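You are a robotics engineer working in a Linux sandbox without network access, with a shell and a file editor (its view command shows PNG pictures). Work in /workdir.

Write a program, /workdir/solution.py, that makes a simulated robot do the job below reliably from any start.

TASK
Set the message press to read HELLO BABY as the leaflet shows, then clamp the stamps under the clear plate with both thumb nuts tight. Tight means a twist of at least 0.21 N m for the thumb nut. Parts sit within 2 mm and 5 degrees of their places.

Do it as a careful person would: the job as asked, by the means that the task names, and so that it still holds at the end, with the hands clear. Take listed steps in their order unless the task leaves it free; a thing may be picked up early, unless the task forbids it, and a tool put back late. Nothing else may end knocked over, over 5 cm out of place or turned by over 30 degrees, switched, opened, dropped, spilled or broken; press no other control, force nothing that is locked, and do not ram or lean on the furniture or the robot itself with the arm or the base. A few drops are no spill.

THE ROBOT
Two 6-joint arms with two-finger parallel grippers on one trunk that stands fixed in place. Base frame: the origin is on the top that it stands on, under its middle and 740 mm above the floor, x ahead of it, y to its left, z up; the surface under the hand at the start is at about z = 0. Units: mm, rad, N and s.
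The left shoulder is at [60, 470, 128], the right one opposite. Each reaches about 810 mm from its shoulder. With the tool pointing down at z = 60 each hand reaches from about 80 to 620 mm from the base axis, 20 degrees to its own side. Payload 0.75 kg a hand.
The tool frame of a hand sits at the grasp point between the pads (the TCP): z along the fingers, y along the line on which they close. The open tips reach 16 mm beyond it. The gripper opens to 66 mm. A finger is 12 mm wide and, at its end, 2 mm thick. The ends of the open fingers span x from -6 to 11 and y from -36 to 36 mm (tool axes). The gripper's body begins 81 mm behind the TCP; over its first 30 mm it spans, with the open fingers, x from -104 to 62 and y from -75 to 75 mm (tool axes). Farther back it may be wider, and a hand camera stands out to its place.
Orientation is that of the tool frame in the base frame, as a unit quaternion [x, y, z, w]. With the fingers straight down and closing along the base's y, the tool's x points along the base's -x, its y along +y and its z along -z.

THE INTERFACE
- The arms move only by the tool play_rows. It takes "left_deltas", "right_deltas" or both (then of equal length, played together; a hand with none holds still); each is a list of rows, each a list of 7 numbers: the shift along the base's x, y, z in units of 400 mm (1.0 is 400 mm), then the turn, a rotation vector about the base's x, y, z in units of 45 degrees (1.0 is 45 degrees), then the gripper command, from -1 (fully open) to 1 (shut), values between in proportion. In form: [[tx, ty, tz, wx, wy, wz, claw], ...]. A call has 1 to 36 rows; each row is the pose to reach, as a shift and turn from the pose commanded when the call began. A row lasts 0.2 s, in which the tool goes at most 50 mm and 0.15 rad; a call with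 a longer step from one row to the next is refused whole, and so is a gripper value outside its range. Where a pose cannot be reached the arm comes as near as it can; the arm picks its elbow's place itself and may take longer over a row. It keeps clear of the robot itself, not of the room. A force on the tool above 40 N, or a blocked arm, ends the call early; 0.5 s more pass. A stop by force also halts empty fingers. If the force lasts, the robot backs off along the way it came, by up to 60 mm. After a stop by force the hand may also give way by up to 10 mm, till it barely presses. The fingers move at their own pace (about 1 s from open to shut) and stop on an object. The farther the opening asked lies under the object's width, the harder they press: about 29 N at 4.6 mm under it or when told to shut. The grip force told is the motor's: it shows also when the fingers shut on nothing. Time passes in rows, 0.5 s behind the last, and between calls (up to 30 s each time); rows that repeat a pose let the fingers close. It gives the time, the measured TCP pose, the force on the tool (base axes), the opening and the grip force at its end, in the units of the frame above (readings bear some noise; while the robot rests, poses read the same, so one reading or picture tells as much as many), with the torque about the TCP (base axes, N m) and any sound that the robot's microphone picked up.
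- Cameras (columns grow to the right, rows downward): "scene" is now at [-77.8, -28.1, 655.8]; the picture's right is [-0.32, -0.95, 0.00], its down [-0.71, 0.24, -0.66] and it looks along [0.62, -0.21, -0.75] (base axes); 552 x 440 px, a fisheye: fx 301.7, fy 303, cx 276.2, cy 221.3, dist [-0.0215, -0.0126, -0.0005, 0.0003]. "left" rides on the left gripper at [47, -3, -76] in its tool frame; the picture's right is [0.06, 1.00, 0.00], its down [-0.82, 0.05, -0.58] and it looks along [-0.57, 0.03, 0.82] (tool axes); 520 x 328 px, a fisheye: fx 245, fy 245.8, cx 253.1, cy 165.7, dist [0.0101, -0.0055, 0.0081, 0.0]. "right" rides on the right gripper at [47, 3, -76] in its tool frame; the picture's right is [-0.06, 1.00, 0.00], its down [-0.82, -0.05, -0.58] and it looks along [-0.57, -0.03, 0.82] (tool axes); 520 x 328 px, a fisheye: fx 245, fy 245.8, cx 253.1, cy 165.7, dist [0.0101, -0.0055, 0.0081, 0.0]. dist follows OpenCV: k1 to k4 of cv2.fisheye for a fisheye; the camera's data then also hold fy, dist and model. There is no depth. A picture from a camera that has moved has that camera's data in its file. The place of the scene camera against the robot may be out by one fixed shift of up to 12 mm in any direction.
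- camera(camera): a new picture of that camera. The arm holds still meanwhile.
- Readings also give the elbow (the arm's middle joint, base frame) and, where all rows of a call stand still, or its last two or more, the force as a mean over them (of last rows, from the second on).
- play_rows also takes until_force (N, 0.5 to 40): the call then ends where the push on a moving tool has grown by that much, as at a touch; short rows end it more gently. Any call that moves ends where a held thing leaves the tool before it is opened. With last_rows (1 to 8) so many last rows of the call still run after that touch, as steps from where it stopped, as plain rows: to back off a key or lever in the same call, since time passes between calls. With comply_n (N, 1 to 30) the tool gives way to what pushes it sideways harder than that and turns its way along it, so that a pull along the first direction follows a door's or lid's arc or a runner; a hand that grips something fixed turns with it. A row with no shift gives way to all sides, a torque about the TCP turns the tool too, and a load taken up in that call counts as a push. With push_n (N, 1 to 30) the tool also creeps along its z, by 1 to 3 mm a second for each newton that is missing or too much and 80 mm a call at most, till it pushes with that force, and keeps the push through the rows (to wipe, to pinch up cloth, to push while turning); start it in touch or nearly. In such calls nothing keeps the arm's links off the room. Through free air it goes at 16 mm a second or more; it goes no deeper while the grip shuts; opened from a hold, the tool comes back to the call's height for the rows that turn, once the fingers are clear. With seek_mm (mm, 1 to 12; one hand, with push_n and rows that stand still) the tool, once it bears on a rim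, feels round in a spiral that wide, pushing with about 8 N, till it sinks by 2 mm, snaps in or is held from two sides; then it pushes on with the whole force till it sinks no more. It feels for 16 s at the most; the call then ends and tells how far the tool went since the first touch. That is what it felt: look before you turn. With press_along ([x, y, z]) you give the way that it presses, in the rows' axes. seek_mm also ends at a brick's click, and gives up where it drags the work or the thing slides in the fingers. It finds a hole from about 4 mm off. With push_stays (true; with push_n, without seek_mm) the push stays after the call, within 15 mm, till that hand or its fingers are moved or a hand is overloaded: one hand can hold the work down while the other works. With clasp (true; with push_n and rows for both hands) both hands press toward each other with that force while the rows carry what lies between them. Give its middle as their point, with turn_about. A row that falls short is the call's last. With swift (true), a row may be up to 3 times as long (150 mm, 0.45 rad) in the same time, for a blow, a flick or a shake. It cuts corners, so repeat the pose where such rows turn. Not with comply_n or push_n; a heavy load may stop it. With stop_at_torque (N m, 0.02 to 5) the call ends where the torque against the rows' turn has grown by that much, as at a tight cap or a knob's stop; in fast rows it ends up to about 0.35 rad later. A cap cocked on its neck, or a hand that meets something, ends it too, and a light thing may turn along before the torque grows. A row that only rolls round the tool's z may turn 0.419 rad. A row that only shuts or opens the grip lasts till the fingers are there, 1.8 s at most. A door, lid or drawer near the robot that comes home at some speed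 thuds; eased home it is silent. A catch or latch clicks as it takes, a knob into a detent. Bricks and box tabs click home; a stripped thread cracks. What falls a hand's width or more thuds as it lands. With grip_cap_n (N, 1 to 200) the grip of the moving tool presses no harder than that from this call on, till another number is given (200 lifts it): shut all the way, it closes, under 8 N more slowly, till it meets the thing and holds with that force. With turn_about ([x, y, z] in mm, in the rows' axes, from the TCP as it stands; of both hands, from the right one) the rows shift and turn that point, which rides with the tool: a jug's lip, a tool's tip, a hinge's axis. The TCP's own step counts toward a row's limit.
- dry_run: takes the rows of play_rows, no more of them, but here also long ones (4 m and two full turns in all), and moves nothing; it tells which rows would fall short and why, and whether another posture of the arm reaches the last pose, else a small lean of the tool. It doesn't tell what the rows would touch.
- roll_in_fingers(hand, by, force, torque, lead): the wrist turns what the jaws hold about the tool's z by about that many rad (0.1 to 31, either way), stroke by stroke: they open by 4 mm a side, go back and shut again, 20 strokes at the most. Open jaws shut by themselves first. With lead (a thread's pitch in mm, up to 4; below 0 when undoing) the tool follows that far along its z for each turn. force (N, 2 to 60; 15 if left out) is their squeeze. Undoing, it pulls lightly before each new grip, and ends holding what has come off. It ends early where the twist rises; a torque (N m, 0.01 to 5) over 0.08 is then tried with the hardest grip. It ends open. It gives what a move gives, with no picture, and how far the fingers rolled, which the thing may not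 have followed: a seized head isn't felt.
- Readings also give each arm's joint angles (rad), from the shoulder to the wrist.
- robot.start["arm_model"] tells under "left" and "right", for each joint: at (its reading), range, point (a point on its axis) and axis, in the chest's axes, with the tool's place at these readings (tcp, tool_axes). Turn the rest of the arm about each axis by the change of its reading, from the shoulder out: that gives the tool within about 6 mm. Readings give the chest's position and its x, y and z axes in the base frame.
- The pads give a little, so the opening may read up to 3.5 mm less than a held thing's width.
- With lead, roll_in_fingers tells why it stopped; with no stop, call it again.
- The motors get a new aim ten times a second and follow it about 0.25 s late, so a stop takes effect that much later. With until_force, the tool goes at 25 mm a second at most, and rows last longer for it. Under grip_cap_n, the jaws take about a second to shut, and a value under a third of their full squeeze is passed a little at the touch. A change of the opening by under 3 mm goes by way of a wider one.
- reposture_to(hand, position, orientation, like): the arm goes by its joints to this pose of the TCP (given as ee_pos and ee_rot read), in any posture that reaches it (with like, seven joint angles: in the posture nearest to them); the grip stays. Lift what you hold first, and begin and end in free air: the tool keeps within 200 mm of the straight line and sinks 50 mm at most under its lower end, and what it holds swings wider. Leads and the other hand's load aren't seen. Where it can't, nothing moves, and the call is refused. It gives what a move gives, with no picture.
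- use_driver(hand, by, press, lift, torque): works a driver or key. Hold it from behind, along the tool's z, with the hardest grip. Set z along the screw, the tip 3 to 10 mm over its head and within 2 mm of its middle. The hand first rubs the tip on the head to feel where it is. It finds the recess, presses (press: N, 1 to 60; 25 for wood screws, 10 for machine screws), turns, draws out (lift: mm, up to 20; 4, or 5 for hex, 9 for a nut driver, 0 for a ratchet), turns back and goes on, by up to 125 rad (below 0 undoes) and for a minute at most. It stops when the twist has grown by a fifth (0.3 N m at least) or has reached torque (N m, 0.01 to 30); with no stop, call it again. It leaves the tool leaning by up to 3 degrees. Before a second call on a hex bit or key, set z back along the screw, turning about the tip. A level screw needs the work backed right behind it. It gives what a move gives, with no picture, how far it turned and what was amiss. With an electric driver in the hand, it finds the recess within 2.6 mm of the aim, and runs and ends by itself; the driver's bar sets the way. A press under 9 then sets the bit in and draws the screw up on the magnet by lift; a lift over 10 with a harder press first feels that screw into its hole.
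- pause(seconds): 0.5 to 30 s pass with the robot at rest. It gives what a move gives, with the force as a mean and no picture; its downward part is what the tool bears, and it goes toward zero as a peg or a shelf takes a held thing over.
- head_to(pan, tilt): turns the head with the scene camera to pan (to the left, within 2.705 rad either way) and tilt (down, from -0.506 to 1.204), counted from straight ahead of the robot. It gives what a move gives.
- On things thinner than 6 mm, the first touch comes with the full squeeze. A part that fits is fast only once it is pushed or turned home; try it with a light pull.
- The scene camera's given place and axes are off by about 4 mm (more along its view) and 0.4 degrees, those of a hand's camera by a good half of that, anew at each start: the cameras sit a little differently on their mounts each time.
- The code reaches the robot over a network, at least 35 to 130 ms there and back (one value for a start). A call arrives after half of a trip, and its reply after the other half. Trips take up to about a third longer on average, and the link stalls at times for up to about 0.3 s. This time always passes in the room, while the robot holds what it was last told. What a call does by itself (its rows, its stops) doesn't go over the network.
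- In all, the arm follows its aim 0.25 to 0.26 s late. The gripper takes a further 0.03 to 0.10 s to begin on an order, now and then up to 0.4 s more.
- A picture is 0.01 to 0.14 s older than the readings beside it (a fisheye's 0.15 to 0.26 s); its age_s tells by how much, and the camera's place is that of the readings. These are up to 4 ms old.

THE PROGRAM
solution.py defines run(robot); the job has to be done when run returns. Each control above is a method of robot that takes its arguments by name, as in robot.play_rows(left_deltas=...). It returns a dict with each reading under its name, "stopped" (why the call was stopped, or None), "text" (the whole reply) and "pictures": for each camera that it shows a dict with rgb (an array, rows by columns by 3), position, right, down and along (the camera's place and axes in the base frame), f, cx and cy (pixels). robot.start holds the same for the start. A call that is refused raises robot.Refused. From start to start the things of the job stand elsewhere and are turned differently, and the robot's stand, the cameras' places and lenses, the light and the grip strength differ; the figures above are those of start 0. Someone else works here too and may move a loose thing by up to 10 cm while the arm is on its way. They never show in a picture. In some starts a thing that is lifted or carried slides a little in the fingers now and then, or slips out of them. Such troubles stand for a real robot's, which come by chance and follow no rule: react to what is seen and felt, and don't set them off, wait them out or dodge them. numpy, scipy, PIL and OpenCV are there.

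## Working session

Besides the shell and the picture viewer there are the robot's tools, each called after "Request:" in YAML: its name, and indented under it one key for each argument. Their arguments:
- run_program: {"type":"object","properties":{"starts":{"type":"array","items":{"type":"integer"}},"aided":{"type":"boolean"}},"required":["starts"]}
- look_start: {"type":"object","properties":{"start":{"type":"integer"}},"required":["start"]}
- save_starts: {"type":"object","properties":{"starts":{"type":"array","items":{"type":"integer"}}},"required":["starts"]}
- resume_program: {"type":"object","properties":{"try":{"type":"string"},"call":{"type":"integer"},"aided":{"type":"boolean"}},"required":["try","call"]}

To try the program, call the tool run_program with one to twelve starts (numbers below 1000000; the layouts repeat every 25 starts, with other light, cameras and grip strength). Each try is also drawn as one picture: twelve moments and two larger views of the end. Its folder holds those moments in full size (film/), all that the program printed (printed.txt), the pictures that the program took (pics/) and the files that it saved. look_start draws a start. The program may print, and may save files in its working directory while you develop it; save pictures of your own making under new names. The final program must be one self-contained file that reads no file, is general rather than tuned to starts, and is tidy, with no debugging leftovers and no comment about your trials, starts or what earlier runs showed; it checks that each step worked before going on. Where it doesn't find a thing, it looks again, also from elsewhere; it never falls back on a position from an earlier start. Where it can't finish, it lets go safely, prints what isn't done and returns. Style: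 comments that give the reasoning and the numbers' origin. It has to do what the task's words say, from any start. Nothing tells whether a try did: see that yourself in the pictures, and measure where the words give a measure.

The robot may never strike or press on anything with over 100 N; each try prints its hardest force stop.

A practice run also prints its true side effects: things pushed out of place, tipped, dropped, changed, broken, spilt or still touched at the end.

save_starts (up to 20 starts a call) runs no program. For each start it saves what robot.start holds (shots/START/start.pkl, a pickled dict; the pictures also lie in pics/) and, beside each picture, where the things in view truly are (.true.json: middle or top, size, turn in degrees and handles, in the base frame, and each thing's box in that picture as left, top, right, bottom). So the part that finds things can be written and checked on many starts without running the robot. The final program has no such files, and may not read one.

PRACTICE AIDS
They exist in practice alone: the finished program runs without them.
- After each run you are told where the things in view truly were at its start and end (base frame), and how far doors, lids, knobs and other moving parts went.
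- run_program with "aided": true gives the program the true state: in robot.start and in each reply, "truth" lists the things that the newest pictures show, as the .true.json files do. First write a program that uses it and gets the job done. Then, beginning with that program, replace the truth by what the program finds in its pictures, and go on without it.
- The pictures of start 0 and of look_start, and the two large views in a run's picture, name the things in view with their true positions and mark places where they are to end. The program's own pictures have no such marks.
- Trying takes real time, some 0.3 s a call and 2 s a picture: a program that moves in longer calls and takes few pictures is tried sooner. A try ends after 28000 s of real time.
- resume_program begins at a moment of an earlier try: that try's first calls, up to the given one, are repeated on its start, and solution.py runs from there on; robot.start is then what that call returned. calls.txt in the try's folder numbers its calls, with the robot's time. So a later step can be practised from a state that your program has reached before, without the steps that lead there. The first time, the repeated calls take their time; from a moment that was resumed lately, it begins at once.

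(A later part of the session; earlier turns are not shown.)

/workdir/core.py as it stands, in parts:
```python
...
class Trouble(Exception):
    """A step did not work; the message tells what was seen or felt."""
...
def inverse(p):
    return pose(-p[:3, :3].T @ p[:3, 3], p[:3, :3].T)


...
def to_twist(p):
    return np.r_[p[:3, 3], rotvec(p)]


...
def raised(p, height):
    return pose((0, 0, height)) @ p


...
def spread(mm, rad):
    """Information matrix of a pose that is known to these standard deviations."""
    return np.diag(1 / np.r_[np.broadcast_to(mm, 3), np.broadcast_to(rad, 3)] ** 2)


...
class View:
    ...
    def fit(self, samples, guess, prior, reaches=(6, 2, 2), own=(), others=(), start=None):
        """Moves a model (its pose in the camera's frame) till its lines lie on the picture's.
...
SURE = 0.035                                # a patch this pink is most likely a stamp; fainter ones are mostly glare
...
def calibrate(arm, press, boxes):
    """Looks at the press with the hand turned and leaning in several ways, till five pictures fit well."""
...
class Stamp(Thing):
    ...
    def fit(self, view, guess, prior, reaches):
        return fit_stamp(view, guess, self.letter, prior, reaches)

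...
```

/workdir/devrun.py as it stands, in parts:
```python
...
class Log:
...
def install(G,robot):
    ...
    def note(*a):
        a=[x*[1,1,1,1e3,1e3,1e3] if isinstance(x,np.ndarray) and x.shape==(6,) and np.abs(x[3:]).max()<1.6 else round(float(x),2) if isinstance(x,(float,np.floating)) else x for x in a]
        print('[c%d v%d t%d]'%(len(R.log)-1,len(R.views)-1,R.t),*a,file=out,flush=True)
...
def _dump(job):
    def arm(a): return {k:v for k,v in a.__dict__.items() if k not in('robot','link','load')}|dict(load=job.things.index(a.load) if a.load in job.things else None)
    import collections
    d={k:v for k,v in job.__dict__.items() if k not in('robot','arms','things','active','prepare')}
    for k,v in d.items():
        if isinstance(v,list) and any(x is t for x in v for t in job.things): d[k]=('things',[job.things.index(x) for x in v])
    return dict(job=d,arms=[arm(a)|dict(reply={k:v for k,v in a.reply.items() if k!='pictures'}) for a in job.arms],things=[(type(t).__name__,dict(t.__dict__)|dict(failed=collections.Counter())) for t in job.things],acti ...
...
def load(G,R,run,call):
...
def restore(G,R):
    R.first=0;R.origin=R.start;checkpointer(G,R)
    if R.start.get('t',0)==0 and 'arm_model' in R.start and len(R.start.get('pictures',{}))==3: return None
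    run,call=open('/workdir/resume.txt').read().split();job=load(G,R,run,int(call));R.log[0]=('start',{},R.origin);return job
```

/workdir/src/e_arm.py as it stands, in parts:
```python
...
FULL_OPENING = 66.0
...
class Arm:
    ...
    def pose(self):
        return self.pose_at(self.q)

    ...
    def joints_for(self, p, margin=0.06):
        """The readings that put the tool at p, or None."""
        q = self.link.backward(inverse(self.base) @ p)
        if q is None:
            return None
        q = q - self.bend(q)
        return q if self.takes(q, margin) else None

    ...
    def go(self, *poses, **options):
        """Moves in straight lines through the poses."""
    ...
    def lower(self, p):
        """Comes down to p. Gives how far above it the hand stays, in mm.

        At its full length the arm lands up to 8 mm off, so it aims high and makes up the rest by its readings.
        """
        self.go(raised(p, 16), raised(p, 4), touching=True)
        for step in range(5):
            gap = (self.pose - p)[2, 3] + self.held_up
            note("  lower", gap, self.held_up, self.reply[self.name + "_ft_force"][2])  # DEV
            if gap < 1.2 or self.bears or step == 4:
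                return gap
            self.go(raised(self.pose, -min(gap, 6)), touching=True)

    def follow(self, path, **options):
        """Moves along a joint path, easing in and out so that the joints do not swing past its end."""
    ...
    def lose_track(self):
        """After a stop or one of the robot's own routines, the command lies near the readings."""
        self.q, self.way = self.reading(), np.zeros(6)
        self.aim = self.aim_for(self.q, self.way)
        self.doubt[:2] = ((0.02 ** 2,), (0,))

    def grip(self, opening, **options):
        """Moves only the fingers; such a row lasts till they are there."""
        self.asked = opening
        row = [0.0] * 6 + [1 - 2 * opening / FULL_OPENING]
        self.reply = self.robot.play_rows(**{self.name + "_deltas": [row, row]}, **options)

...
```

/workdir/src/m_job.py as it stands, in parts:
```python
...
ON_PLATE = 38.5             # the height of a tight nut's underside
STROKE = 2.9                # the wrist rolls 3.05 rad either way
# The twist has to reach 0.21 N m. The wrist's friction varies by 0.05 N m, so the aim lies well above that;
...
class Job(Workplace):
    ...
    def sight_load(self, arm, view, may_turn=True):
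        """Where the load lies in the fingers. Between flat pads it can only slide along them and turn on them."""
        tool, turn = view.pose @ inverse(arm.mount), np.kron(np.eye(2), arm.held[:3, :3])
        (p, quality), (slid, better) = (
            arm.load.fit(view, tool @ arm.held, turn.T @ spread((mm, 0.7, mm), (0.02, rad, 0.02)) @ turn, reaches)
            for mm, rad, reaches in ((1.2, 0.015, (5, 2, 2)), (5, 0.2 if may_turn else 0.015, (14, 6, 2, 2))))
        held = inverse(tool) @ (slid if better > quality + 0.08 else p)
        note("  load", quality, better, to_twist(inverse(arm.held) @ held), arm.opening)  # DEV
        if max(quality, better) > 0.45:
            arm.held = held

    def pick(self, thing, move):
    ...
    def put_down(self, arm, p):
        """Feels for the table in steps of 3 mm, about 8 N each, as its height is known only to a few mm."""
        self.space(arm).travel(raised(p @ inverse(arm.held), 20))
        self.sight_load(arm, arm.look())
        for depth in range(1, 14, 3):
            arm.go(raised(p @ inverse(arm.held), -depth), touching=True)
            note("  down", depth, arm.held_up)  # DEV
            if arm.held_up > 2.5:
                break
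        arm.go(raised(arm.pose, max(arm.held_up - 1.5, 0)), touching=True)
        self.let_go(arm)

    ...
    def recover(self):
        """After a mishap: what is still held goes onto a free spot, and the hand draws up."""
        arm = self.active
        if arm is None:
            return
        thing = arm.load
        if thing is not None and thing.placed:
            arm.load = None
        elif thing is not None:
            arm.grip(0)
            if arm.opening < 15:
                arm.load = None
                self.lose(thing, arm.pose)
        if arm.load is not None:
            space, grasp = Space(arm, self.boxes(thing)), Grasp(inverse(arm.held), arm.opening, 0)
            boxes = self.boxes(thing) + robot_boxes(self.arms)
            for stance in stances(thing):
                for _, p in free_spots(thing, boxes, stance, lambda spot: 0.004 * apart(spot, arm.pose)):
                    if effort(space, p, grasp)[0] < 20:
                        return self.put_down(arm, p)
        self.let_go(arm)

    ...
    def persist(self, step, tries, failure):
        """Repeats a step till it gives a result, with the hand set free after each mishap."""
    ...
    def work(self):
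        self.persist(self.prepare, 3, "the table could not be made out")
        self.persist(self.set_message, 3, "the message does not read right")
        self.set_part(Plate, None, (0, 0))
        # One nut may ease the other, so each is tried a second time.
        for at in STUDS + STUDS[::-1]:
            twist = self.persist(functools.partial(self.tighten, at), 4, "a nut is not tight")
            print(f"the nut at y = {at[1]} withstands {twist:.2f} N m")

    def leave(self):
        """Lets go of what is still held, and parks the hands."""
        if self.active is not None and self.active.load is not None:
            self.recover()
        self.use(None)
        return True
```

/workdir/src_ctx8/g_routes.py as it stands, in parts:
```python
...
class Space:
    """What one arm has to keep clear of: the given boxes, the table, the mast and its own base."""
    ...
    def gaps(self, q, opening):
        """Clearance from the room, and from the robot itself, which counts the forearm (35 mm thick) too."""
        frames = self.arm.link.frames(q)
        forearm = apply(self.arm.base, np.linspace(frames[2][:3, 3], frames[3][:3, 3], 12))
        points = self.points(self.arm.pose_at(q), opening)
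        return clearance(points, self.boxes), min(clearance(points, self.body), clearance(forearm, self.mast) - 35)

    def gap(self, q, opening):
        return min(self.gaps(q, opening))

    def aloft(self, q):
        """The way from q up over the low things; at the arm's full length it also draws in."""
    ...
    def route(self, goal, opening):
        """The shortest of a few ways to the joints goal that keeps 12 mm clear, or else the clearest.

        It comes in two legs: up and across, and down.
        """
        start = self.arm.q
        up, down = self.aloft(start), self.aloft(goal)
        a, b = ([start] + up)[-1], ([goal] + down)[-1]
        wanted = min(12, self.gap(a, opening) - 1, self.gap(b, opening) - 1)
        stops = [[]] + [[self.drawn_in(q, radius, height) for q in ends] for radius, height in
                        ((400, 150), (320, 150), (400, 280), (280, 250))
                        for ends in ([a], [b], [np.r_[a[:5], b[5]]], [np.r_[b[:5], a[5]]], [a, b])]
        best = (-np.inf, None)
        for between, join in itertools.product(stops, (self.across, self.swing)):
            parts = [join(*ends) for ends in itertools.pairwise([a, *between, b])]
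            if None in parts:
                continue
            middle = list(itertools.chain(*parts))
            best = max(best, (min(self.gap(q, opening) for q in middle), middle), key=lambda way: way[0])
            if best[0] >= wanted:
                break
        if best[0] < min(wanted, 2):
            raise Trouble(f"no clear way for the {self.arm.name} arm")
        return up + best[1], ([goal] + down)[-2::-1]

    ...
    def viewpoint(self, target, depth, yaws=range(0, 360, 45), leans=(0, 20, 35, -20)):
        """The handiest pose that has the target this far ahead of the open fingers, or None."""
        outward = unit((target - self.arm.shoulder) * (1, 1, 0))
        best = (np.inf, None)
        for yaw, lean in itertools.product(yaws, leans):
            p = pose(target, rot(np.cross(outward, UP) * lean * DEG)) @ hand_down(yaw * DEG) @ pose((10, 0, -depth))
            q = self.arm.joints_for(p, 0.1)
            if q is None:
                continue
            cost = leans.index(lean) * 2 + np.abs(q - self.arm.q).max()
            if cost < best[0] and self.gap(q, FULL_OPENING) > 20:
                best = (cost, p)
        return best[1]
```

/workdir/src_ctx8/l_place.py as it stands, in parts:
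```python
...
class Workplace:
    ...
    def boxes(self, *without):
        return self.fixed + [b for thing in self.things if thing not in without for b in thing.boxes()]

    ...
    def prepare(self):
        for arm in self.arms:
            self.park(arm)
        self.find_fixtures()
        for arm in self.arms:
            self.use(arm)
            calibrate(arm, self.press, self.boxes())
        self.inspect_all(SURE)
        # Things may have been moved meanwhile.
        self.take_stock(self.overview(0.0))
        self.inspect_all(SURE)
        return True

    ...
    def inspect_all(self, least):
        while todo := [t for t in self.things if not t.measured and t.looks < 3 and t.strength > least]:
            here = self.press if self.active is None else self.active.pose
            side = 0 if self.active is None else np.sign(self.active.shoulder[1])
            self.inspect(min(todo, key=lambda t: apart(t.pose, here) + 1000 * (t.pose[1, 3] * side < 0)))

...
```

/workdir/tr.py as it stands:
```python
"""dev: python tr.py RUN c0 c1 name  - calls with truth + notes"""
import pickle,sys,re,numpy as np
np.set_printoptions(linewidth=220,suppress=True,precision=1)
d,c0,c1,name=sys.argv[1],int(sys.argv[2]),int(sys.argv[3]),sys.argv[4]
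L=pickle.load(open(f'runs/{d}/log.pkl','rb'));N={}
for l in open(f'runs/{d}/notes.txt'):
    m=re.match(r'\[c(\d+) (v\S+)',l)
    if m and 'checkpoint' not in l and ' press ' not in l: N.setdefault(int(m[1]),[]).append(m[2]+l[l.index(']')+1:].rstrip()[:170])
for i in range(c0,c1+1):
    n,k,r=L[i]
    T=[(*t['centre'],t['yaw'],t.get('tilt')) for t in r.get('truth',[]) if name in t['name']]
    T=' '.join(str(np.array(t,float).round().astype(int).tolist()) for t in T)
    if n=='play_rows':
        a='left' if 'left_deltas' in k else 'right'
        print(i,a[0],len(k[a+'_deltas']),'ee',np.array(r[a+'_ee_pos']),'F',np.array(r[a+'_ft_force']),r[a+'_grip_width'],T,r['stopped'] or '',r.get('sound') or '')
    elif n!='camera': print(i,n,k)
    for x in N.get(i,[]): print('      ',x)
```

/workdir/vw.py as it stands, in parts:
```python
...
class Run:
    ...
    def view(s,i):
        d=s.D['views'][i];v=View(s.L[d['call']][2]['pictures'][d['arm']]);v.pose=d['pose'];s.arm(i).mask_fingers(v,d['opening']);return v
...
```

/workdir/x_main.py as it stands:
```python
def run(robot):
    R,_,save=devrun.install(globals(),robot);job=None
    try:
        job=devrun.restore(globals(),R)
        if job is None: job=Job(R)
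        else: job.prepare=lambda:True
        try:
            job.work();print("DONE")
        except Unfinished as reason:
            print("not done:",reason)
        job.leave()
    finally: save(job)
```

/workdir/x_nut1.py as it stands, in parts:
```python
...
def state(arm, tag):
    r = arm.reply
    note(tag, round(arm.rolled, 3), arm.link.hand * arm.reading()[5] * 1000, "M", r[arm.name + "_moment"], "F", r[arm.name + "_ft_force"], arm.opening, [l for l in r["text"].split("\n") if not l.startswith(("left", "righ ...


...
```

```bash
cd /workdir; python - <<'EOF'
def sub(f,a,b):
    s=open(f).read(); assert s.count(a)==1,(f,a,s.count(a)); open(f,'w').write(s.replace(a,b))
f='src/e_arm.py'
sub(f,'''        At its full length the arm lands up to 8 mm off, so it aims high and makes up the rest by its readings.
        """
        self.go(raised(p, 16), raised(p, 4), touching=True)
''','''        At its full length the arm may land 10 mm off, so it aims high and makes up the rest by its readings.
        """
        self.go(raised(p, 14))
        self.go(raised(p, 2), touching=True)
''')
f='src/m_job.py'
sub(f,'''        tool, turn = view.pose @ inverse(arm.mount), np.kron(np.eye(2), arm.held[:3, :3])
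        (p, quality), (slid, better) = (
            arm.load.fit(view, tool @ arm.held, turn.T @ spread((mm, 0.7, mm), (0.02, rad, 0.02)) @ turn, reaches)
            for mm, rad, reaches in ((1.2, 0.015, (5, 2, 2)), (5, 0.2 if may_turn else 0.015, (14, 6, 2, 2))))
        held = inverse(tool) @ (slid if better > quality + 0.08 else p)
        note("  load", quality, better, to_twist(inverse(arm.held) @ held), arm.opening)  # DEV
        if max(quality, better) > 0.45:
            arm.held = held
''','''        if arm.opening < EMPTY:
            raise Trouble(f"the {arm.load} has slipped out of the fingers")
        tool, turn, fits = view.pose @ inverse(arm.mount), np.kron(np.eye(2), arm.held[:3, :3]), []
        # It stayed, it slid, or it turned too; the freer a fit is, the better it has to do.
        for mm, rad, reaches, handicap in ((1.2, 0.015, (5, 2, 2), 0), (5, 0.015, (14, 6, 2, 2), 0.08),
                                           (5, 0.2, (14, 6, 2, 2), 0.2))[:2 + may_turn]:
            prior = turn.T @ spread((mm, 0.7, mm), (0.02, rad, 0.02)) @ turn
            p, quality = arm.load.fit(view, tool @ arm.held, prior, reaches)
            fits.append((quality - handicap, quality, inverse(tool) @ p))
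        _, quality, held = max(fits, key=lambda fit: fit[0])
        note("  load", fits[0][1], quality, to_twist(inverse(arm.held) @ held), arm.opening, [round(f[1], 2) for f in fits])  # DEV
        if quality > 0.45:
            arm.held = held
''')
sub(f,'''            if arm.opening < 15:
''','''            if arm.opening < EMPTY:
''')
sub(f,'''STROKE = 2.9 ''','''EMPTY = 15.0                # the narrowest thing is 21.5 mm wide
STROKE = 2.9 ''')
sub(f,'''            if arm.held_up > 2.5:
''','''            if arm.held_up > 2.5 or arm.bears:
''')
sub(f,'''        self.persist(self.prepare, 3, "the table could not be made out")
''','''        self.persist(self.prepare, 4, "the press could not be made out")
        self.persist(self.take_inventory, 8, "the things on the table could not be made out")
''')
f='src/l_place.py'
sub(f,'''            calibrate(arm, self.press, self.boxes())
        self.inspect_all(SURE)
''','''            calibrate(arm, self.press, self.boxes())
        return True

    def take_inventory(self):
        self.inspect_all(SURE)
''')
f='src/g_routes.py'
sub(f,'''        """The shortest of a few ways to the joints goal that keeps 12 mm clear, or else the clearest.

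        It comes in two legs: up and across, and down.
        """''','''        """The shortest of a few ways to the joints goal that keeps well clear, or else the clearest.

        That is 12 mm from the room, and 30 mm from the robot, which may refuse to come nearer to itself.
        The way comes in two legs: up and across, and down.
        """''')
sub(f,'''        wanted = min(12, self.gap(a, opening) - 1, self.gap(b, opening) - 1)
''','''        wanted = np.min([(13, 31), self.gaps(a, opening), self.gaps(b, opening)], axis=0) - 1
''')
sub(f,'''            best = max(best, (min(self.gap(q, opening) for q in middle), middle), key=lambda way: way[0])
            if best[0] >= wanted:
                break
        if best[0] < min(wanted, 2):
''','''            least = np.min([self.gaps(q, opening) for q in middle], axis=0)
            best = max(best, (np.inf if all(least >= wanted) else least.min(), middle), key=lambda way: way[0])
            if best[0] == np.inf:
                break
        if best[0] < min(*wanted, 2):
''')
sub(f,'''    def gap(self, q, opening):
        return min(self.gaps(q, opening))

''','')
sub(f,'self.gap(q, FULL_OPENING) > 20','min(self.gaps(q, FULL_OPENING)) > 20')
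EOF
grep -n "\.gap(" src/*.py
cat > x_drop.py <<'EOF'


def run(robot):
    """dev: opens the fingers in the middle of some carries, to practise the recovery"""
    R,_,save=devrun.install(globals(),robot);job=None
    rng=np.random.default_rng();state=dict(n=0)
    travel=Space.travel
    def travel2(self,p,opening=None):
        arm=self.arm;t=arm.load
        chance={'Stamp':0.12,'Plate':0.3,'Nut':0.3}.get(type(t).__name__,0)
        if t is not None and state['n']<3 and rng.random()<chance:
            goal=arm.joints_for(p,0.02)
            if goal is not None:
                state['n']+=1
                leg=self.route(goal,arm.opening)[0];k=max(1,int(len(leg)*rng.uniform(0.1,1.05)))
                arm.follow([arm.q]+leg[:k]);w=arm.opening
                arm.grip(w+12);arm.grip(w+12);
                note("DROPPED",t,arm.pose[:3,3],arm.reply.get('sound'));print("(dropped",t,np.round(arm.pose[:3,3]),")")
                arm.grip(0);arm.lose_track()
                raise Trouble("the arm was stopped: the held thing left")
        return travel(self,p,opening)
    Space.travel=travel2
    try:
        job=devrun.restore(globals(),R)
        if job is None: job=Job(R)
        else: job.prepare=job.take_inventory=lambda:True;state['n']=9
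        try:
            job.work();print("DONE")
        except Unfinished as reason:
            print("not done:",reason)
        job.leave()
    finally: save(job)
EOF
sed -i 's/else: job.prepare=lambda:True/else: job.prepare=job.take_inventory=lambda:True/' x_main.py
sed -i "s/'things','active','prepare')/'things','active','prepare','take_inventory')/" devrun.py
./mk.sh x_drop.py
```

```text
(no output)
```

Request:
run_program:
  starts: [50,51,52,54,55,56,57,62,63,64]
  aided: true

```text
start 50: the program ran to its end; ended at 1086 s after 640 calls; force stops 0; side effects: none; picture: runs/019_start50/film.png
truly, at the start (base frame, mm): letter b stamp middle [380.0, 38.0, 11.0], turned -23.0 degrees; letter o stamp middle [370.0, -45.0, 12.0], turned -19.0 degrees; letter y stamp middle [420.0, -79.0, 11.0], turned 75.0 degrees; letter l stamp middle [80.0, 79.0, 11.0], turned -13.0 degrees; letter a stamp middle [478.0, 152.0, 11.0], turned 36.0 degrees; letter e stamp middle [463.0, -173.0, 11.0], turned 138.0 degrees; letter l stamp middle [386.0, -210.0, 11.0], turned 56.0 degrees; letter h stamp middle [203.0, -487.0, 11.0], turned -114.0 degrees; letter b stamp middle [179.0, -151.0, 11.0], turned 93.0 degrees; clamp plate middle [250.0, 292.0, 18.0], turned -10.0 degrees; thumb nut middle [427.0, -324.0, 8.0], turned -52.0 degrees; thumb nut middle [470.0, -422.0, 8.0], turned 123.0 degrees; letter f stamp middle [258.0, 57.0, 15.0], turned -90.0 degrees; press frame middle [295.0, -130.0, 28.0], turned -90.0 degrees; letter r stamp middle [312.0, -317.0, 15.0], turned -90.0 degrees; letter v stamp middle [258.0, -365.0, 15.0], turned -90.0 degrees
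truly, at the end (base frame, mm): letter b stamp middle [273.0, -143.0, 22.0], turned -90.0 degrees; letter o stamp middle [316.0, -182.0, 22.0], turned 90.0 degrees; letter y stamp middle [273.0, -169.0, 22.0], turned -90.0 degrees; letter l stamp middle [317.0, -131.0, 22.0], turned -90.0 degrees; letter a stamp middle [273.0, -118.0, 22.0], turned -90.0 degrees; letter e stamp middle [317.0, -105.0, 22.0], turned -90.0 degrees; letter l stamp middle [317.0, -156.0, 22.0], turned -90.0 degrees; letter h stamp middle [317.0, -79.0, 22.0], turned -90.0 degrees; letter b stamp middle [273.0, -92.0, 22.0], turned -90.0 degrees; clamp plate middle [295.0, -131.0, 51.0], turned -91.0 degrees; thumb nut middle [294.0, -214.0, 46.0], turned 4.0 degrees; thumb nut middle [295.0, -46.0, 46.0], turned 144.0 degrees; letter v stamp middle [258.0, -365.0, 15.0], turned -90.0 degrees; letter r stamp middle [312.0, -317.0, 15.0], turned -90.0 degrees; press frame middle [295.0, -130.0, 28.0], turned -90.0 degrees
the stamp is no longer where it was
the right arm was stopped: stopped in row 9 (right hand): the held thing left the tool; the commanded pose is now the measured one
the nut at y = 84 withstands 0.42 N m
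the nut at y = -84 withstands 0.44 N m
the nut at y = -84 withstands 0.43 N m
the nut at y = 84 withstands 0.42 N m
DONE

start 51: the program ran to its end; ended at 931 s after 551 calls; force stops 0; side effects: none; picture: runs/019_start51/film.png
truly, at the start (base frame, mm): letter b stamp middle [147.0, 184.0, 11.0], turned 147.0 degrees; letter o stamp middle [464.0, -83.0, 11.0], turned 81.0 degrees; letter y stamp middle [479.0, 82.0, 11.0], turned -96.0 degrees; letter l stamp middle [109.0, 87.0, 11.0], turned -92.0 degrees; letter a stamp middle [457.0, -30.0, 11.0], turned 83.0 degrees; letter e stamp middle [181.0, -379.0, 11.0], turned 116.0 degrees; letter l stamp middle [141.0, -245.0, 11.0], turned 64.0 degrees; letter h stamp middle [456.0, -125.0, 11.0], turned -103.0 degrees; letter b stamp middle [404.0, -381.0, 11.0], turned 76.0 degrees; clamp plate middle [470.0, 205.0, 18.0], turned 6.0 degrees; thumb nut middle [387.0, -316.0, 8.0], turned 130.0 degrees; thumb nut middle [408.0, -213.0, 8.0], turned 55.0 degrees; press frame middle [295.0, -130.0, 28.0], turned -90.0 degrees; letter r stamp middle [312.0, -317.0, 15.0], turned -90.0 degrees; letter f stamp middle [258.0, 57.0, 15.0], turned -90.0 degrees; letter v stamp middle [258.0, -365.0, 15.0], turned -90.0 degrees
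truly, at the end (base frame, mm): letter b stamp middle [274.0, -92.0, 22.0], turned -90.0 degrees; letter o stamp middle [318.0, -182.0, 22.0], turned 90.0 degrees; letter y stamp middle [479.0, 82.0, 11.0], turned -96.0 degrees; letter l stamp middle [317.0, -156.0, 22.0], turned -89.0 degrees; letter a stamp middle [273.0, -118.0, 22.0], turned -90.0 degrees; letter e stamp middle [317.0, -105.0, 22.0], turned -90.0 degrees; letter l stamp middle [317.0, -130.0, 22.0], turned -90.0 degrees; letter h stamp middle [317.0, -80.0, 22.0], turned -90.0 degrees; letter b stamp middle [273.0, -144.0, 33.0], turned 45.0 degrees; clamp plate middle [470.0, 205.0, 18.0], turned 6.0 degrees; thumb nut middle [387.0, -316.0, 8.0], turned 130.0 degrees; thumb nut middle [408.0, -213.0, 8.0], turned 55.0 degrees; letter v stamp middle [258.0, -365.0, 15.0], turned -90.0 degrees; letter r stamp middle [312.0, -317.0, 15.0], turned -90.0 degrees; press frame middle [295.0, -131.0, 28.0], turned -90.0 degrees
the stamp L is no longer where it was
(dropped stamp L [191.  73.  92.] )
the arm was stopped: the held thing left
(dropped stamp L [ 306. -135.   91.] )
the arm was stopped: the held thing left
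the fingers find no room at the stamp
(dropped stamp B [ 291. -118.   94.] )
the arm was stopped: the held thing left
the stamp A lies too deep in the fingers
not done: no stamp B was found

start 52: the program ran to its end; ended at 1007 s after 564 calls; force stops 0; side effects: none; picture: runs/019_start52/film.png
truly, at the start (base frame, mm): letter b stamp middle [253.0, 43.0, 11.0], turned 154.0 degrees; letter o stamp middle [270.0, 110.0, 11.0], turned 128.0 degrees; letter y stamp middle [327.0, 42.0, 11.0], turned -104.0 degrees; letter l stamp middle [254.0, 319.0, 11.0], turned 106.0 degrees; letter a stamp middle [20.0, 180.0, 11.0], turned 8.0 degrees; letter e stamp middle [368.0, -304.0, 11.0], turned -128.0 degrees; letter l stamp middle [259.0, -58.0, 11.0], turned 119.0 degrees; letter h stamp middle [-77.0, -162.0, 11.0], turned -31.0 degrees; letter b stamp middle [294.0, -115.0, 11.0], turned 172.0 degrees; clamp plate middle [330.0, 245.0, 18.0], turned 90.0 degrees; thumb nut middle [-15.0, -135.0, 8.0], turned 33.0 degrees; thumb nut middle [323.0, -40.0, 8.0], turned 26.0 degrees; letter f stamp middle [108.0, 157.0, 15.0], turned -90.0 degrees; letter r stamp middle [162.0, -217.0, 15.0], turned -90.0 degrees; letter v stamp middle [108.0, -265.0, 15.0], turned -90.0 degrees; leaflet middle [512.0, -85.0, 133.0], turned -89.0 degrees
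truly, at the end (base frame, mm): letter b stamp middle [123.0, 8.0, 22.0], turned -91.0 degrees; letter o stamp middle [167.0, -82.0, 22.0], turned -90.0 degrees; letter y stamp middle [123.0, -69.0, 22.0], turned -90.0 degrees; letter l stamp middle [167.0, -56.0, 22.0], turned -90.0 degrees; letter a stamp middle [123.0, -17.0, 22.0], turned -90.0 degrees; letter e stamp middle [167.0, -5.0, 22.0], turned -90.0 degrees; letter l stamp middle [167.0, -31.0, 22.0], turned -90.0 degrees; letter h stamp middle [167.0, 21.0, 22.0], turned 90.0 degrees; letter b stamp middle [123.0, -43.0, 22.0], turned -90.0 degrees; clamp plate middle [145.0, -30.0, 51.0], turned 90.0 degrees; thumb nut middle [144.0, -114.0, 46.0], turned 138.0 degrees; thumb nut middle [146.0, 54.0, 46.0], turned 140.0 degrees; letter v stamp middle [108.0, -265.0, 15.0], turned -90.0 degrees; letter r stamp middle [162.0, -217.0, 15.0], turned -90.0 degrees; letter f stamp middle [108.0, 157.0, 15.0], turned -90.0 degrees
(dropped stamp H [  60. -151.  134.] )
the arm was stopped: the held thing left
(dropped stamp H [  85. -118.   93.] )
the arm was stopped: the held thing left
the nut at y = 84 withstands 0.46 N m
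the nut is no longer where it was
the nut at y = -84 withstands 0.41 N m
the nut at y = -84 withstands 0.42 N m
the nut at y = 84 withstands 0.41 N m
DONE

start 54: the program ran to its end; ended at 1001 s after 591 calls; force stops 0; side effects: none; picture: runs/019_start54/film.png
truly, at the start (base frame, mm): letter b stamp middle [423.0, -48.0, 11.0], turned -116.0 degrees; letter o stamp middle [416.0, -172.0, 11.0], turned 34.0 degrees; letter y stamp middle [75.0, 70.0, 11.0], turned -4.0 degrees; letter l stamp middle [252.0, 217.0, 11.0], turned -156.0 degrees; letter a stamp middle [483.0, 33.0, 11.0], turned -13.0 degrees; letter e stamp middle [283.0, 10.0, 11.0], turned -139.0 degrees; letter l stamp middle [487.0, -229.0, 11.0], turned -123.0 degrees; letter h stamp middle [128.0, -204.0, 11.0], turned 60.0 degrees; letter b stamp middle [234.0, -487.0, 11.0], turned -151.0 degrees; clamp plate middle [405.0, 119.0, 18.0], turned -85.0 degrees; thumb nut middle [497.0, -85.0, 8.0], turned -93.0 degrees; thumb nut middle [194.0, -288.0, 8.0], turned -105.0 degrees; press frame middle [295.0, -130.0, 28.0], turned -90.0 degrees; letter f stamp middle [258.0, 57.0, 15.0], turned -90.0 degrees; letter r stamp middle [312.0, -317.0, 15.0], turned -90.0 degrees; letter v stamp middle [258.0, -365.0, 15.0], turned -90.0 degrees
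truly, at the end (base frame, mm): letter b stamp middle [273.0, -92.0, 22.0], turned -90.0 degrees; letter o stamp middle [318.0, -182.0, 22.0], turned 90.0 degrees; letter y stamp middle [273.0, -169.0, 22.0], turned -90.0 degrees; letter l stamp middle [317.0, -156.0, 22.0], turned -90.0 degrees; letter a stamp middle [273.0, -118.0, 22.0], turned -91.0 degrees; letter e stamp middle [317.0, -105.0, 22.0], turned -90.0 degrees; letter l stamp middle [317.0, -131.0, 22.0], turned -90.0 degrees; letter h stamp middle [317.0, -79.0, 22.0], turned 90.0 degrees; letter b stamp middle [273.0, -143.0, 22.0], turned -90.0 degrees; clamp plate middle [328.0, 74.0, 35.0], turned -85.0 degrees; thumb nut middle [497.0, -85.0, 8.0], turned -93.0 degrees; thumb nut middle [194.0, -288.0, 8.0], turned -105.0 degrees; letter v stamp middle [258.0, -365.0, 15.0], turned -90.0 degrees; letter r stamp middle [312.0, -317.0, 15.0], turned -90.0 degrees; press frame middle [295.0, -131.0, 28.0], turned -90.0 degrees
the stamp L is no longer where it was
(dropped stamp L [296. 158.  94.] )
the arm was stopped: the held thing left
(dropped stamp B [ 273. -163.   92.] )
the arm was stopped: the held thing left
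the fingers find no room at the stamp B
the fingers find no room at the stamp B
the stamp B lies too deep in the fingers
(dropped plate [327.  68. 104.] )
the arm was stopped: the held thing left
not done: no plate  was found

start 55: the program ran to its end; ended at 1303 s after 708 calls; force stops 0; side effects: none; picture: runs/019_start55/film.png
truly, at the start (base frame, mm): letter b stamp middle [1.0, 284.0, 11.0], turned -5.0 degrees; letter o stamp middle [119.0, 344.0, 11.0], turned 42.0 degrees; letter y stamp middle [249.0, 399.0, 11.0], turned 118.0 degrees; letter l stamp middle [294.0, 345.0, 11.0], turned 98.0 degrees; letter a stamp middle [316.0, -51.0, 11.0], turned 61.0 degrees; letter e stamp middle [307.0, -234.0, 11.0], turned 175.0 degrees; letter l stamp middle [201.0, -122.0, 11.0], turned 120.0 degrees; letter h stamp middle [405.0, -90.0, 11.0], turned -39.0 degrees; letter b stamp middle [3.0, -177.0, 11.0], turned -25.0 degrees; clamp plate middle [316.0, 184.0, 18.0], turned -90.0 degrees; thumb nut middle [79.0, -16.0, 8.0], turned -171.0 degrees; thumb nut middle [287.0, -175.0, 8.0], turned -142.0 degrees; letter f stamp middle [158.0, 207.0, 15.0], turned -90.0 degrees; letter v stamp middle [158.0, -215.0, 15.0], turned -90.0 degrees; letter r stamp middle [212.0, -167.0, 15.0], turned -90.0 degrees; press frame middle [195.0, 20.0, 28.0], turned -90.0 degrees
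truly, at the end (base frame, mm): letter b stamp middle [173.0, 7.0, 22.0], turned -90.0 degrees; letter o stamp middle [217.0, -31.0, 22.0], turned 90.0 degrees; letter y stamp middle [173.0, -18.0, 22.0], turned -90.0 degrees; letter l stamp middle [217.0, 19.0, 22.0], turned -90.0 degrees; letter a stamp middle [173.0, 33.0, 22.0], turned -90.0 degrees; letter e stamp middle [217.0, 45.0, 22.0], turned -90.0 degrees; letter l stamp middle [217.0, -6.0, 22.0], turned -90.0 degrees; letter h stamp middle [217.0, 71.0, 22.0], turned 90.0 degrees; letter b stamp middle [173.0, 58.0, 22.0], turned -90.0 degrees; clamp plate middle [195.0, 19.0, 51.0], turned -90.0 degrees; thumb nut middle [195.0, -64.0, 46.0], turned -178.0 degrees; thumb nut middle [196.0, 104.0, 46.0], turned -90.0 degrees; letter v stamp middle [158.0, -215.0, 15.0], turned -90.0 degrees; letter f stamp middle [158.0, 207.0, 15.0], turned -90.0 degrees; letter r stamp middle [212.0, -167.0, 15.0], turned -90.0 degrees
(dropped stamp L [ 193. -125.   83.] )
the arm was stopped: the held thing left
the stamp L lies too deep in the fingers
(dropped stamp L [258.   4.  92.] )
the arm was stopped: the held thing left
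the stamp L is no longer where it was
(dropped stamp B [ 20. 249.  94.] )
the arm was stopped: the held thing left
the nut at y = 84 withstands 0.41 N m
the nut at y = -84 withstands 0.54 N m
the nut at y = -84 withstands 0.51 N m
the nut at y = 84 withstands 0.44 N m
DONE

start 56: the program ran to its end; ended at 630 s after 384 calls; force stops 0; side effects: none; picture: runs/019_start56/film.png
truly, at the start (base frame, mm): letter b stamp middle [176.0, 272.0, 11.0], turned 82.0 degrees; letter o stamp middle [402.0, -35.0, 11.0], turned 129.0 degrees; letter y stamp middle [265.0, 250.0, 11.0], turned -133.0 degrees; letter l stamp middle [92.0, 59.0, 11.0], turned -87.0 degrees; letter a stamp middle [454.0, -74.0, 11.0], turned 61.0 degrees; letter e stamp middle [469.0, -371.0, 11.0], turned 165.0 degrees; letter l stamp middle [410.0, -343.0, 11.0], turned 171.0 degrees; letter h stamp middle [485.0, -426.0, 11.0], turned 72.0 degrees; letter b stamp middle [407.0, -274.0, 11.0], turned -77.0 degrees; clamp plate middle [556.0, 132.0, 18.0], turned 172.0 degrees; thumb nut middle [484.0, -181.0, 8.0], turned -106.0 degrees; thumb nut middle [403.0, -105.0, 8.0], turned -175.0 degrees; press frame middle [295.0, -130.0, 28.0], turned -90.0 degrees; letter f stamp middle [258.0, 57.0, 15.0], turned -90.0 degrees; letter r stamp middle [312.0, -317.0, 15.0], turned -90.0 degrees; letter v stamp middle [258.0, -365.0, 15.0], turned -90.0 degrees
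truly, at the end (base frame, mm): letter b stamp middle [158.0, 6.0, 11.0], turned 40.0 degrees; letter o stamp middle [317.0, -182.0, 22.0], turned 90.0 degrees; letter y stamp middle [265.0, 250.0, 11.0], turned -133.0 degrees; letter l stamp middle [316.0, -156.0, 22.0], turned -90.0 degrees; letter a stamp middle [273.0, -117.0, 22.0], turned -90.0 degrees; letter e stamp middle [316.0, -105.0, 22.0], turned -90.0 degrees; letter l stamp middle [316.0, -131.0, 22.0], turned -90.0 degrees; letter h stamp middle [316.0, -79.0, 22.0], turned 90.0 degrees; letter b stamp middle [272.0, -92.0, 22.0], turned -90.0 degrees; clamp plate middle [556.0, 132.0, 18.0], turned 172.0 degrees; thumb nut middle [484.0, -181.0, 8.0], turned -106.0 degrees; thumb nut middle [403.0, -105.0, 8.0], turned -175.0 degrees; letter v stamp middle [258.0, -365.0, 15.0], turned -90.0 degrees; letter r stamp middle [312.0, -317.0, 15.0], turned -90.0 degrees; press frame middle [295.0, -130.0, 28.0], turned -90.0 degrees
(dropped stamp B [213. -27.  96.] )
the arm was stopped: the held thing left
not done: no stamp B was found

start 57: the program ran to its end; ended at 1085 s after 626 calls; force stops 0; side effects: none; picture: runs/019_start57/film.png
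truly, at the start (base frame, mm): letter b stamp middle [386.0, 44.0, 11.0], turned -100.0 degrees; letter o stamp middle [175.0, 37.0, 11.0], turned 100.0 degrees; letter y stamp middle [80.0, 86.0, 11.0], turned -115.0 degrees; letter l stamp middle [287.0, 237.0, 11.0], turned 80.0 degrees; letter a stamp middle [438.0, -89.0, 11.0], turned 67.0 degrees; letter e stamp middle [408.0, -223.0, 11.0], turned 75.0 degrees; letter l stamp middle [415.0, -367.0, 11.0], turned 131.0 degrees; letter h stamp middle [495.0, -348.0, 11.0], turned 120.0 degrees; letter b stamp middle [224.0, -485.0, 11.0], turned -123.0 degrees; clamp plate middle [438.0, 194.0, 18.0], turned -87.0 degrees; thumb nut middle [418.0, -19.0, 8.0], turned -123.0 degrees; thumb nut middle [171.0, -319.0, 8.0], turned -95.0 degrees; press frame middle [295.0, -130.0, 28.0], turned -90.0 degrees; letter f stamp middle [258.0, 57.0, 15.0], turned -90.0 degrees; letter r stamp middle [312.0, -317.0, 15.0], turned -90.0 degrees; letter v stamp middle [258.0, -365.0, 15.0], turned -90.0 degrees
truly, at the end (base frame, mm): letter b stamp middle [273.0, -92.0, 22.0], turned -90.0 degrees; letter o stamp middle [316.0, -182.0, 22.0], turned 90.0 degrees; letter y stamp middle [272.0, -169.0, 22.0], turned -90.0 degrees; letter l stamp middle [317.0, -157.0, 22.0], turned -90.0 degrees; letter a stamp middle [273.0, -118.0, 22.0], turned -90.0 degrees; letter e stamp middle [317.0, -105.0, 22.0], turned -90.0 degrees; letter l stamp middle [316.0, -131.0, 22.0], turned -90.0 degrees; letter h stamp middle [317.0, -80.0, 22.0], turned -90.0 degrees; letter b stamp middle [272.0, -143.0, 22.0], turned -90.0 degrees; clamp plate middle [295.0, -131.0, 51.0], turned -90.0 degrees; thumb nut middle [398.0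, 26.0, 13.0], turned -168.0 degrees; thumb nut middle [294.0, -47.0, 46.0], turned -83.0 degrees; letter v stamp middle [258.0, -365.0, 15.0], turned -90.0 degrees; letter r stamp middle [312.0, -317.0, 15.0], turned -90.0 degrees; press frame middle [294.0, -131.0, 28.0], turned -90.0 degrees
(dropped nut [ 180. -324.   89.] )
the arm was stopped: the held thing left
(dropped nut [421. -29.  89.] )
the arm was stopped: the held thing left
(dropped nut [ 216. -240.  102.] )
the arm was stopped: the held thing left
the nut at y = 84 withstands 0.45 N m
not done: no nut  was found

start 62: the program ran to its end; ended at 1235 s after 742 calls; force stops 0; side effects: none; picture: runs/019_start62/film.png
truly, at the start (base frame, mm): letter b stamp middle [169.0, 235.0, 11.0], turned 3.0 degrees; letter o stamp middle [258.0, 105.0, 15.0], turned -90.0 degrees; letter y stamp middle [148.0, 95.0, 11.0], turned 122.0 degrees; letter l stamp middle [440.0, 59.0, 11.0], turned -95.0 degrees; letter a stamp middle [400.0, -218.0, 11.0], turned 158.0 degrees; letter e stamp middle [372.0, -454.0, 11.0], turned 6.0 degrees; letter l stamp middle [326.0, -272.0, 11.0], turned -58.0 degrees; letter h stamp middle [387.0, -346.0, 11.0], turned 67.0 degrees; letter b stamp middle [179.0, -326.0, 11.0], turned -171.0 degrees; clamp plate middle [398.0, 196.0, 18.0], turned 98.0 degrees; thumb nut middle [122.0, -150.0, 8.0], turned 91.0 degrees; thumb nut middle [450.0, -43.0, 8.0], turned -74.0 degrees; press frame middle [295.0, -130.0, 28.0], turned -90.0 degrees; letter f stamp middle [258.0, 57.0, 15.0], turned -90.0 degrees; letter r stamp middle [312.0, -317.0, 15.0], turned -90.0 degrees; leaflet middle [632.0, -55.0, 133.0], turned -89.0 degrees
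truly, at the end (base frame, mm): letter b stamp middle [273.0, -142.0, 22.0], turned -90.0 degrees; letter o stamp middle [317.0, -181.0, 22.0], turned -90.0 degrees; letter y stamp middle [272.0, -168.0, 22.0], turned -90.0 degrees; letter l stamp middle [317.0, -155.0, 22.0], turned -90.0 degrees; letter a stamp middle [273.0, -117.0, 22.0], turned -90.0 degrees; letter e stamp middle [317.0, -104.0, 22.0], turned -90.0 degrees; letter l stamp middle [317.0, -130.0, 22.0], turned -90.0 degrees; letter h stamp middle [317.0, -79.0, 22.0], turned 90.0 degrees; letter b stamp middle [273.0, -91.0, 22.0], turned -90.0 degrees; clamp plate middle [294.0, -130.0, 51.0], turned 90.0 degrees; thumb nut middle [294.0, -214.0, 46.0], turned -39.0 degrees; thumb nut middle [295.0, -46.0, 46.0], turned 52.0 degrees; letter v stamp middle [258.0, -365.0, 15.0], turned -90.0 degrees; letter r stamp middle [312.0, -317.0, 15.0], turned -90.0 degrees; press frame middle [295.0, -130.0, 28.0], turned -90.0 degrees
(dropped stamp B [ 265. -103.   94.] )
the arm was stopped: the held thing left
(dropped nut [262. -65. 103.] )
the arm was stopped: the held thing left
the nut at y = 84 withstands 0.43 N m
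the nut is not seen in its place
the nut is not seen in its place
the nut is not seen in its place
the nut is not seen in its place
the nut is not seen in its place
(dropped nut [ 302. -206.  103.] )
the arm was stopped: the held thing left
the nut at y = -84 withstands 0.40 N m
the nut at y = -84 withstands 0.44 N m
the nut at y = 84 withstands 0.39 N m
DONE

start 63: the program ran to its end; ended at 892 s after 524 calls; force stops 0; side effects: none; picture: runs/019_start63/film.png
truly, at the start (base frame, mm): letter b stamp middle [183.0, 320.0, 11.0], turned -104.0 degrees; letter o stamp middle [146.0, 4.0, 11.0], turned -68.0 degrees; letter y stamp middle [397.0, 30.0, 11.0], turned 67.0 degrees; letter l stamp middle [93.0, 130.0, 11.0], turned -147.0 degrees; letter a stamp middle [175.0, 226.0, 11.0], turned -68.0 degrees; letter e stamp middle [386.0, -369.0, 11.0], turned -138.0 degrees; letter l stamp middle [276.0, -401.0, 11.0], turned 1.0 degrees; letter h stamp middle [401.0, -319.0, 11.0], turned 115.0 degrees; letter b stamp middle [430.0, -83.0, 11.0], turned 68.0 degrees; clamp plate middle [480.0, 176.0, 18.0], turned 16.0 degrees; thumb nut middle [144.0, -72.0, 8.0], turned 8.0 degrees; thumb nut middle [435.0, -256.0, 8.0], turned -141.0 degrees; press frame middle [295.0, -30.0, 28.0], turned -90.0 degrees; letter r stamp middle [312.0, -217.0, 15.0], turned -90.0 degrees; letter v stamp middle [258.0, -265.0, 15.0], turned -90.0 degrees; letter f stamp middle [258.0, 157.0, 15.0], turned -90.0 degrees
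truly, at the end (base frame, mm): letter b stamp middle [273.0, -43.0, 22.0], turned -90.0 degrees; letter o stamp middle [316.0, -82.0, 22.0], turned -90.0 degrees; letter y stamp middle [273.0, -68.0, 22.0], turned -90.0 degrees; letter l stamp middle [317.0, -56.0, 22.0], turned -91.0 degrees; letter a stamp middle [273.0, -17.0, 22.0], turned -90.0 degrees; letter e stamp middle [317.0, -5.0, 22.0], turned -90.0 degrees; letter l stamp middle [317.0, -30.0, 22.0], turned -90.0 degrees; letter h stamp middle [317.0, 21.0, 22.0], turned 90.0 degrees; letter b stamp middle [273.0, 8.0, 22.0], turned -91.0 degrees; clamp plate middle [294.0, -30.0, 51.0], turned 90.0 degrees; thumb nut middle [295.0, 54.0, 46.0], turned -40.0 degrees; thumb nut middle [294.0, -114.0, 46.0], turned 142.0 degrees; letter v stamp middle [258.0, -265.0, 15.0], turned -90.0 degrees; letter r stamp middle [312.0, -217.0, 15.0], turned -90.0 degrees; letter f stamp middle [258.0, 157.0, 15.0], turned -90.0 degrees
(dropped stamp L [167.  84.  92.] )
the arm was stopped: the held thing left
the nut at y = 84 withstands 0.42 N m
the nut at y = -84 withstands 0.39 N m
the nut at y = -84 withstands 0.39 N m
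the nut at y = 84 withstands 0.41 N m
DONE

start 64: the program ran to its end; ended at 1018 s after 621 calls; force stops 0; side effects: none; picture: runs/019_start64/film.png
truly, at the start (base frame, mm): letter b stamp middle [462.0, 43.0, 11.0], turned -115.0 degrees; letter o stamp middle [383.0, 104.0, 11.0], turned 125.0 degrees; letter y stamp middle [355.0, 36.0, 11.0], turned -46.0 degrees; letter l stamp middle [420.0, -131.0, 11.0], turned -113.0 degrees; letter a stamp middle [442.0, -58.0, 11.0], turned 111.0 degrees; letter e stamp middle [475.0, -381.0, 11.0], turned -59.0 degrees; letter l stamp middle [140.0, -259.0, 11.0], turned 129.0 degrees; letter h stamp middle [475.0, -130.0, 11.0], turned 89.0 degrees; letter b stamp middle [374.0, -92.0, 11.0], turned -165.0 degrees; clamp plate middle [220.0, 237.0, 18.0], turned -159.0 degrees; thumb nut middle [476.0, -450.0, 8.0], turned 2.0 degrees; thumb nut middle [405.0, -503.0, 8.0], turned -130.0 degrees; letter f stamp middle [258.0, 57.0, 15.0], turned -90.0 degrees; press frame middle [295.0, -130.0, 28.0], turned -90.0 degrees; letter r stamp middle [312.0, -317.0, 15.0], turned -90.0 degrees; letter v stamp middle [258.0, -365.0, 15.0], turned -90.0 degrees
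truly, at the end (base frame, mm): letter b stamp middle [273.0, -143.0, 22.0], turned -90.0 degrees; letter o stamp middle [317.0, -182.0, 22.0], turned 89.0 degrees; letter y stamp middle [273.0, -169.0, 22.0], turned -90.0 degrees; letter l stamp middle [317.0, -131.0, 22.0], turned -90.0 degrees; letter a stamp middle [273.0, -118.0, 22.0], turned -90.0 degrees; letter e stamp middle [317.0, -105.0, 22.0], turned -90.0 degrees; letter l stamp middle [317.0, -156.0, 22.0], turned -90.0 degrees; letter h stamp middle [317.0, -80.0, 22.0], turned 90.0 degrees; letter b stamp middle [273.0, -92.0, 22.0], turned -90.0 degrees; clamp plate middle [295.0, -131.0, 51.0], turned -90.0 degrees; thumb nut middle [294.0, -214.0, 46.0], turned 3.0 degrees; thumb nut middle [295.0, -46.0, 46.0], turned -172.0 degrees; letter v stamp middle [258.0, -365.0, 15.0], turned -90.0 degrees; letter r stamp middle [312.0, -317.0, 15.0], turned -90.0 degrees; press frame middle [295.0, -130.0, 28.0], turned -90.0 degrees
(dropped stamp Y [301. -86.  95.] )
the arm was stopped: the held thing left
(dropped plate [141.  79. 105.] )
the arm was stopped: the held thing left
the nut at y = 84 withstands 0.42 N m
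(dropped nut [ 461. -436.  101.] )
the arm was stopped: the held thing left
the right arm was stopped: stopped in row 10 (right hand): the torque grew by the amount asked; the commanded pose is now the measured one
the nut at y = -84 withstands 0.39 N m
the nut at y = -84 withstands 0.47 N m
the nut at y = 84 withstands 0.42 N m
DONE
```

```bash
cd /workdir; c=$(grep DROPPED runs/019_start56/notes.txt | head -1 | sed 's/\[c\([0-9]*\).*/\1/'); python tr.py 019_start56 $((c-2)) $((c+60)) "letter b" | cut -c1-260 | grep -v "^[0-9]* [lr] " | head -70; python tr.py 019_start56 $((c+3)) $((c+3)) "letter b"
```

```text
       v76 DROPPED stamp B [212.52 -26.68  95.72] None
       v76 TROUBLE the arm was stopped: the held thing left
       v77 stock [('stamp', [256.0, 574.0], 0.033), ('stamp', [-100.0, -104.0], 0.026), ('stamp', [228.0, 572.0], 0.026), ('stamp', [288.0, 572.0], 0.025), ('stamp', [466.0, 588.0]
       v78 measure stamp None
       v78 measure nut None
       v79   upright H H 0.97 0.78 0.34
       v79 measure stamp H [ 19.02   9.64  -4.46   1.6   -5.75 -36.29]
       v79 measure nut None
       v80   upright L L 0.66 0.48 1.1
       v80   upright L L 0.66 0.49 1.73
       v80 measure stamp None
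       v80 measure nut None
       v81   upright Y Y 0.52 0.28 0.21
       v81   upright Y Y 0.5 0.29 0.2
       v81   tipped [(0.86, None, [-1.0, -0.3, -0.0]), (0.86, None, [-1.0, -0.3, -0.0]), (0.85, None, [-1.0, -0.3, -0.0]), (0.82, None, [-1.0, -0.3, -0.0])]
       v81 measure stamp [   9.05    5.47   10.02 1376.33 -998.75 -973.47]
       v81 MOVE stamp [161.05  15.47  11.71] right 18.03 40.7 False [148.31  -6.75]
       v82   upright A V 0.52 0.22 0.04
       v82   upright V V 0.51 0.25 0.27
       v82   tipped [(1.07, 'B', [-1.0, -0.3, -0.0]), (0.98, 'B', [-1.0, -0.3, 0.0]), (0.98, 'B', [-1.0, -0.3, 0.0]), (0.96, 'B', [-1.0, -0.3, -0.0])]
       v82 measure stamp B [ 0.71  0.96  0.19  0.03 -0.   -3.14]
       v82 MOVE stamp B [161.05  14.72  11.61] right 18.03 40.7 False [148.31  -6.75]
       v83   upright V V 0.53 0.23 0.3
       v83   upright V V 0.53 0.23 0.47
       v83   tipped [(1.07, 'E', [-1.0, -0.3, -0.0]), (0.93, 'B', [-1.0, -0.3, -0.0]), (0.93, 'B', [-1.0, -0.3, -0.0]), (0.58, None, [-1.0, -0.3, 0.0])]
       v83 measure stamp E [-0.18  0.14  0.    0.   -0.01 -3.14]
253 head_to {'pan': 0.0, 'tilt': 1.2}
       v83 stock [('stamp', [256.0, 574.0], 0.033), ('stamp', [-100.0, -104.0], 0.026), ('stamp', [228.0, 572.0], 0.026), ('stamp', [288.0, 572.0], 0.025), ('stamp', [466.0, 588.0]
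255 head_to {'pan': 0.6, 'tilt': 1.05}
       v83 stock [('stamp', [256.0, 574.0], 0.033), ('stamp', [-100.0, -104.0], 0.026), ('stamp', [228.0, 572.0], 0.026), ('stamp', [288.0, 572.0], 0.025), ('stamp', [466.0, 588.0]
257 head_to {'pan': -0.6, 'tilt': 1.05}
       v83 stock [('stamp', [256.0, 574.0], 0.033), ('stamp', [-100.0, -104.0], 0.026), ('stamp', [228.0, 572.0], 0.026), ('stamp', [288.0, 572.0], 0.025), ('stamp', [466.0, 588.0]
       v84 stock [('stamp', [256.0, 574.0], 0.033), ('stamp', [-100.0, -104.0], 0.026), ('stamp', [228.0, 572.0], 0.026), ('stamp', [288.0, 572.0], 0.025), ('stamp', [466.0, 588.0]
       v85   upright A A 0.97 0.85 0.71
       v85 measure stamp A [-15.72  18.71  -2.19  -9.06   8.52   4.85]
       v85 measure nut None
       v86   upright F L 0.44 0.45 0.29
       v86   upright L L 0.5 0.35 0.43
       v86 measure stamp None
       v86 measure nut None
       v87   upright L H 0.67 0.62 10.1
       v87   upright H H 0.67 0.55 10.66
       v87 measure stamp None
       v87 measure nut None
       v88   upright L L 0.33 0.58 0.64
       v88   upright L L 0.3 0.58 0.89
       v88 measure stamp None
       v88 measure nut None
       v89   upright O O 0.97 0.85 0.46
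       v89 measure stamp O [-17.96   9.85  -4.6    4.8    6.47  13.05]
       v89 measure nut None
       v90   upright L L 0.23 0.64 0.16
       v90   upright L L 0.23 0.64 0.21
       v90 measure stamp None
       v90 measure nut None
       v91 measure stamp None
       v91 measure nut None
       v92   upright L L 0.59 0.33 0.28
       v92   upright L L 0.58 0.32 0.61
       v92 measure stamp None
       v92 measure nut None
       v93 stock [('stamp', [256.0, 574.0], 0.033), ('stamp', [-100.0, -104.0], 0.026), ('stamp', [228.0, 572.0], 0.026), ('stamp', [288.0, 572.0], 0.025), ('stamp', [466.0, 588.0]
       v94 stock [('stamp', [256.0, 574.0], 0.033), ('stamp', [-100.0, -104.0], 0.026), ('stamp', [228.0, 572.0], 0.026), ('stamp', [288.0, 572.0], 0.025), ('stamp', [466.0, 588.0]
       v95 stock [('stamp', [256.0, 574.0], 0.033), ('stamp', [-100.0, -104.0], 0.026), ('stamp', [228.0, 572.0], 0.026), ('stamp', [288.0, 572.0], 0.025), ('stamp', [466.0, 588.0]
       v96 stock [('stamp', [256.0, 574.0], 0.033), ('stamp', [-100.0, -104.0], 0.026), ('stamp', [228.0, 572.0], 0.026), ('stamp', [288.0, 572.0], 0.025), ('stamp', [466.0, 588.0]
       v97 stock [('stamp', [256.0, 574.0], 0.033), ('stamp', [-100.0, -104.0], 0.026), ('stamp', [228.0, 572.0], 0.026), ('stamp', [288.0, 572.0], 0.025), ('stamp', [466.0, 588.0]
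       v98 stock [('stamp', [256.0, 574.0], 0.033), ('stamp', [-100.0, -104.0], 0.026), ('stamp', [228.0, 572.0], 0.026), ('stamp', [288.0, 572.0], 0.025), ('stamp', [466.0, 588.0]
       v99 measure stamp None
       v99 measure nut None
234 r 2 ee [222.5 -31.3  96.5] F [1.4 2.8 0.3] 8.0 [158, 6, 11, 40, 90] [272, -92, 22, -90, 0]  
```

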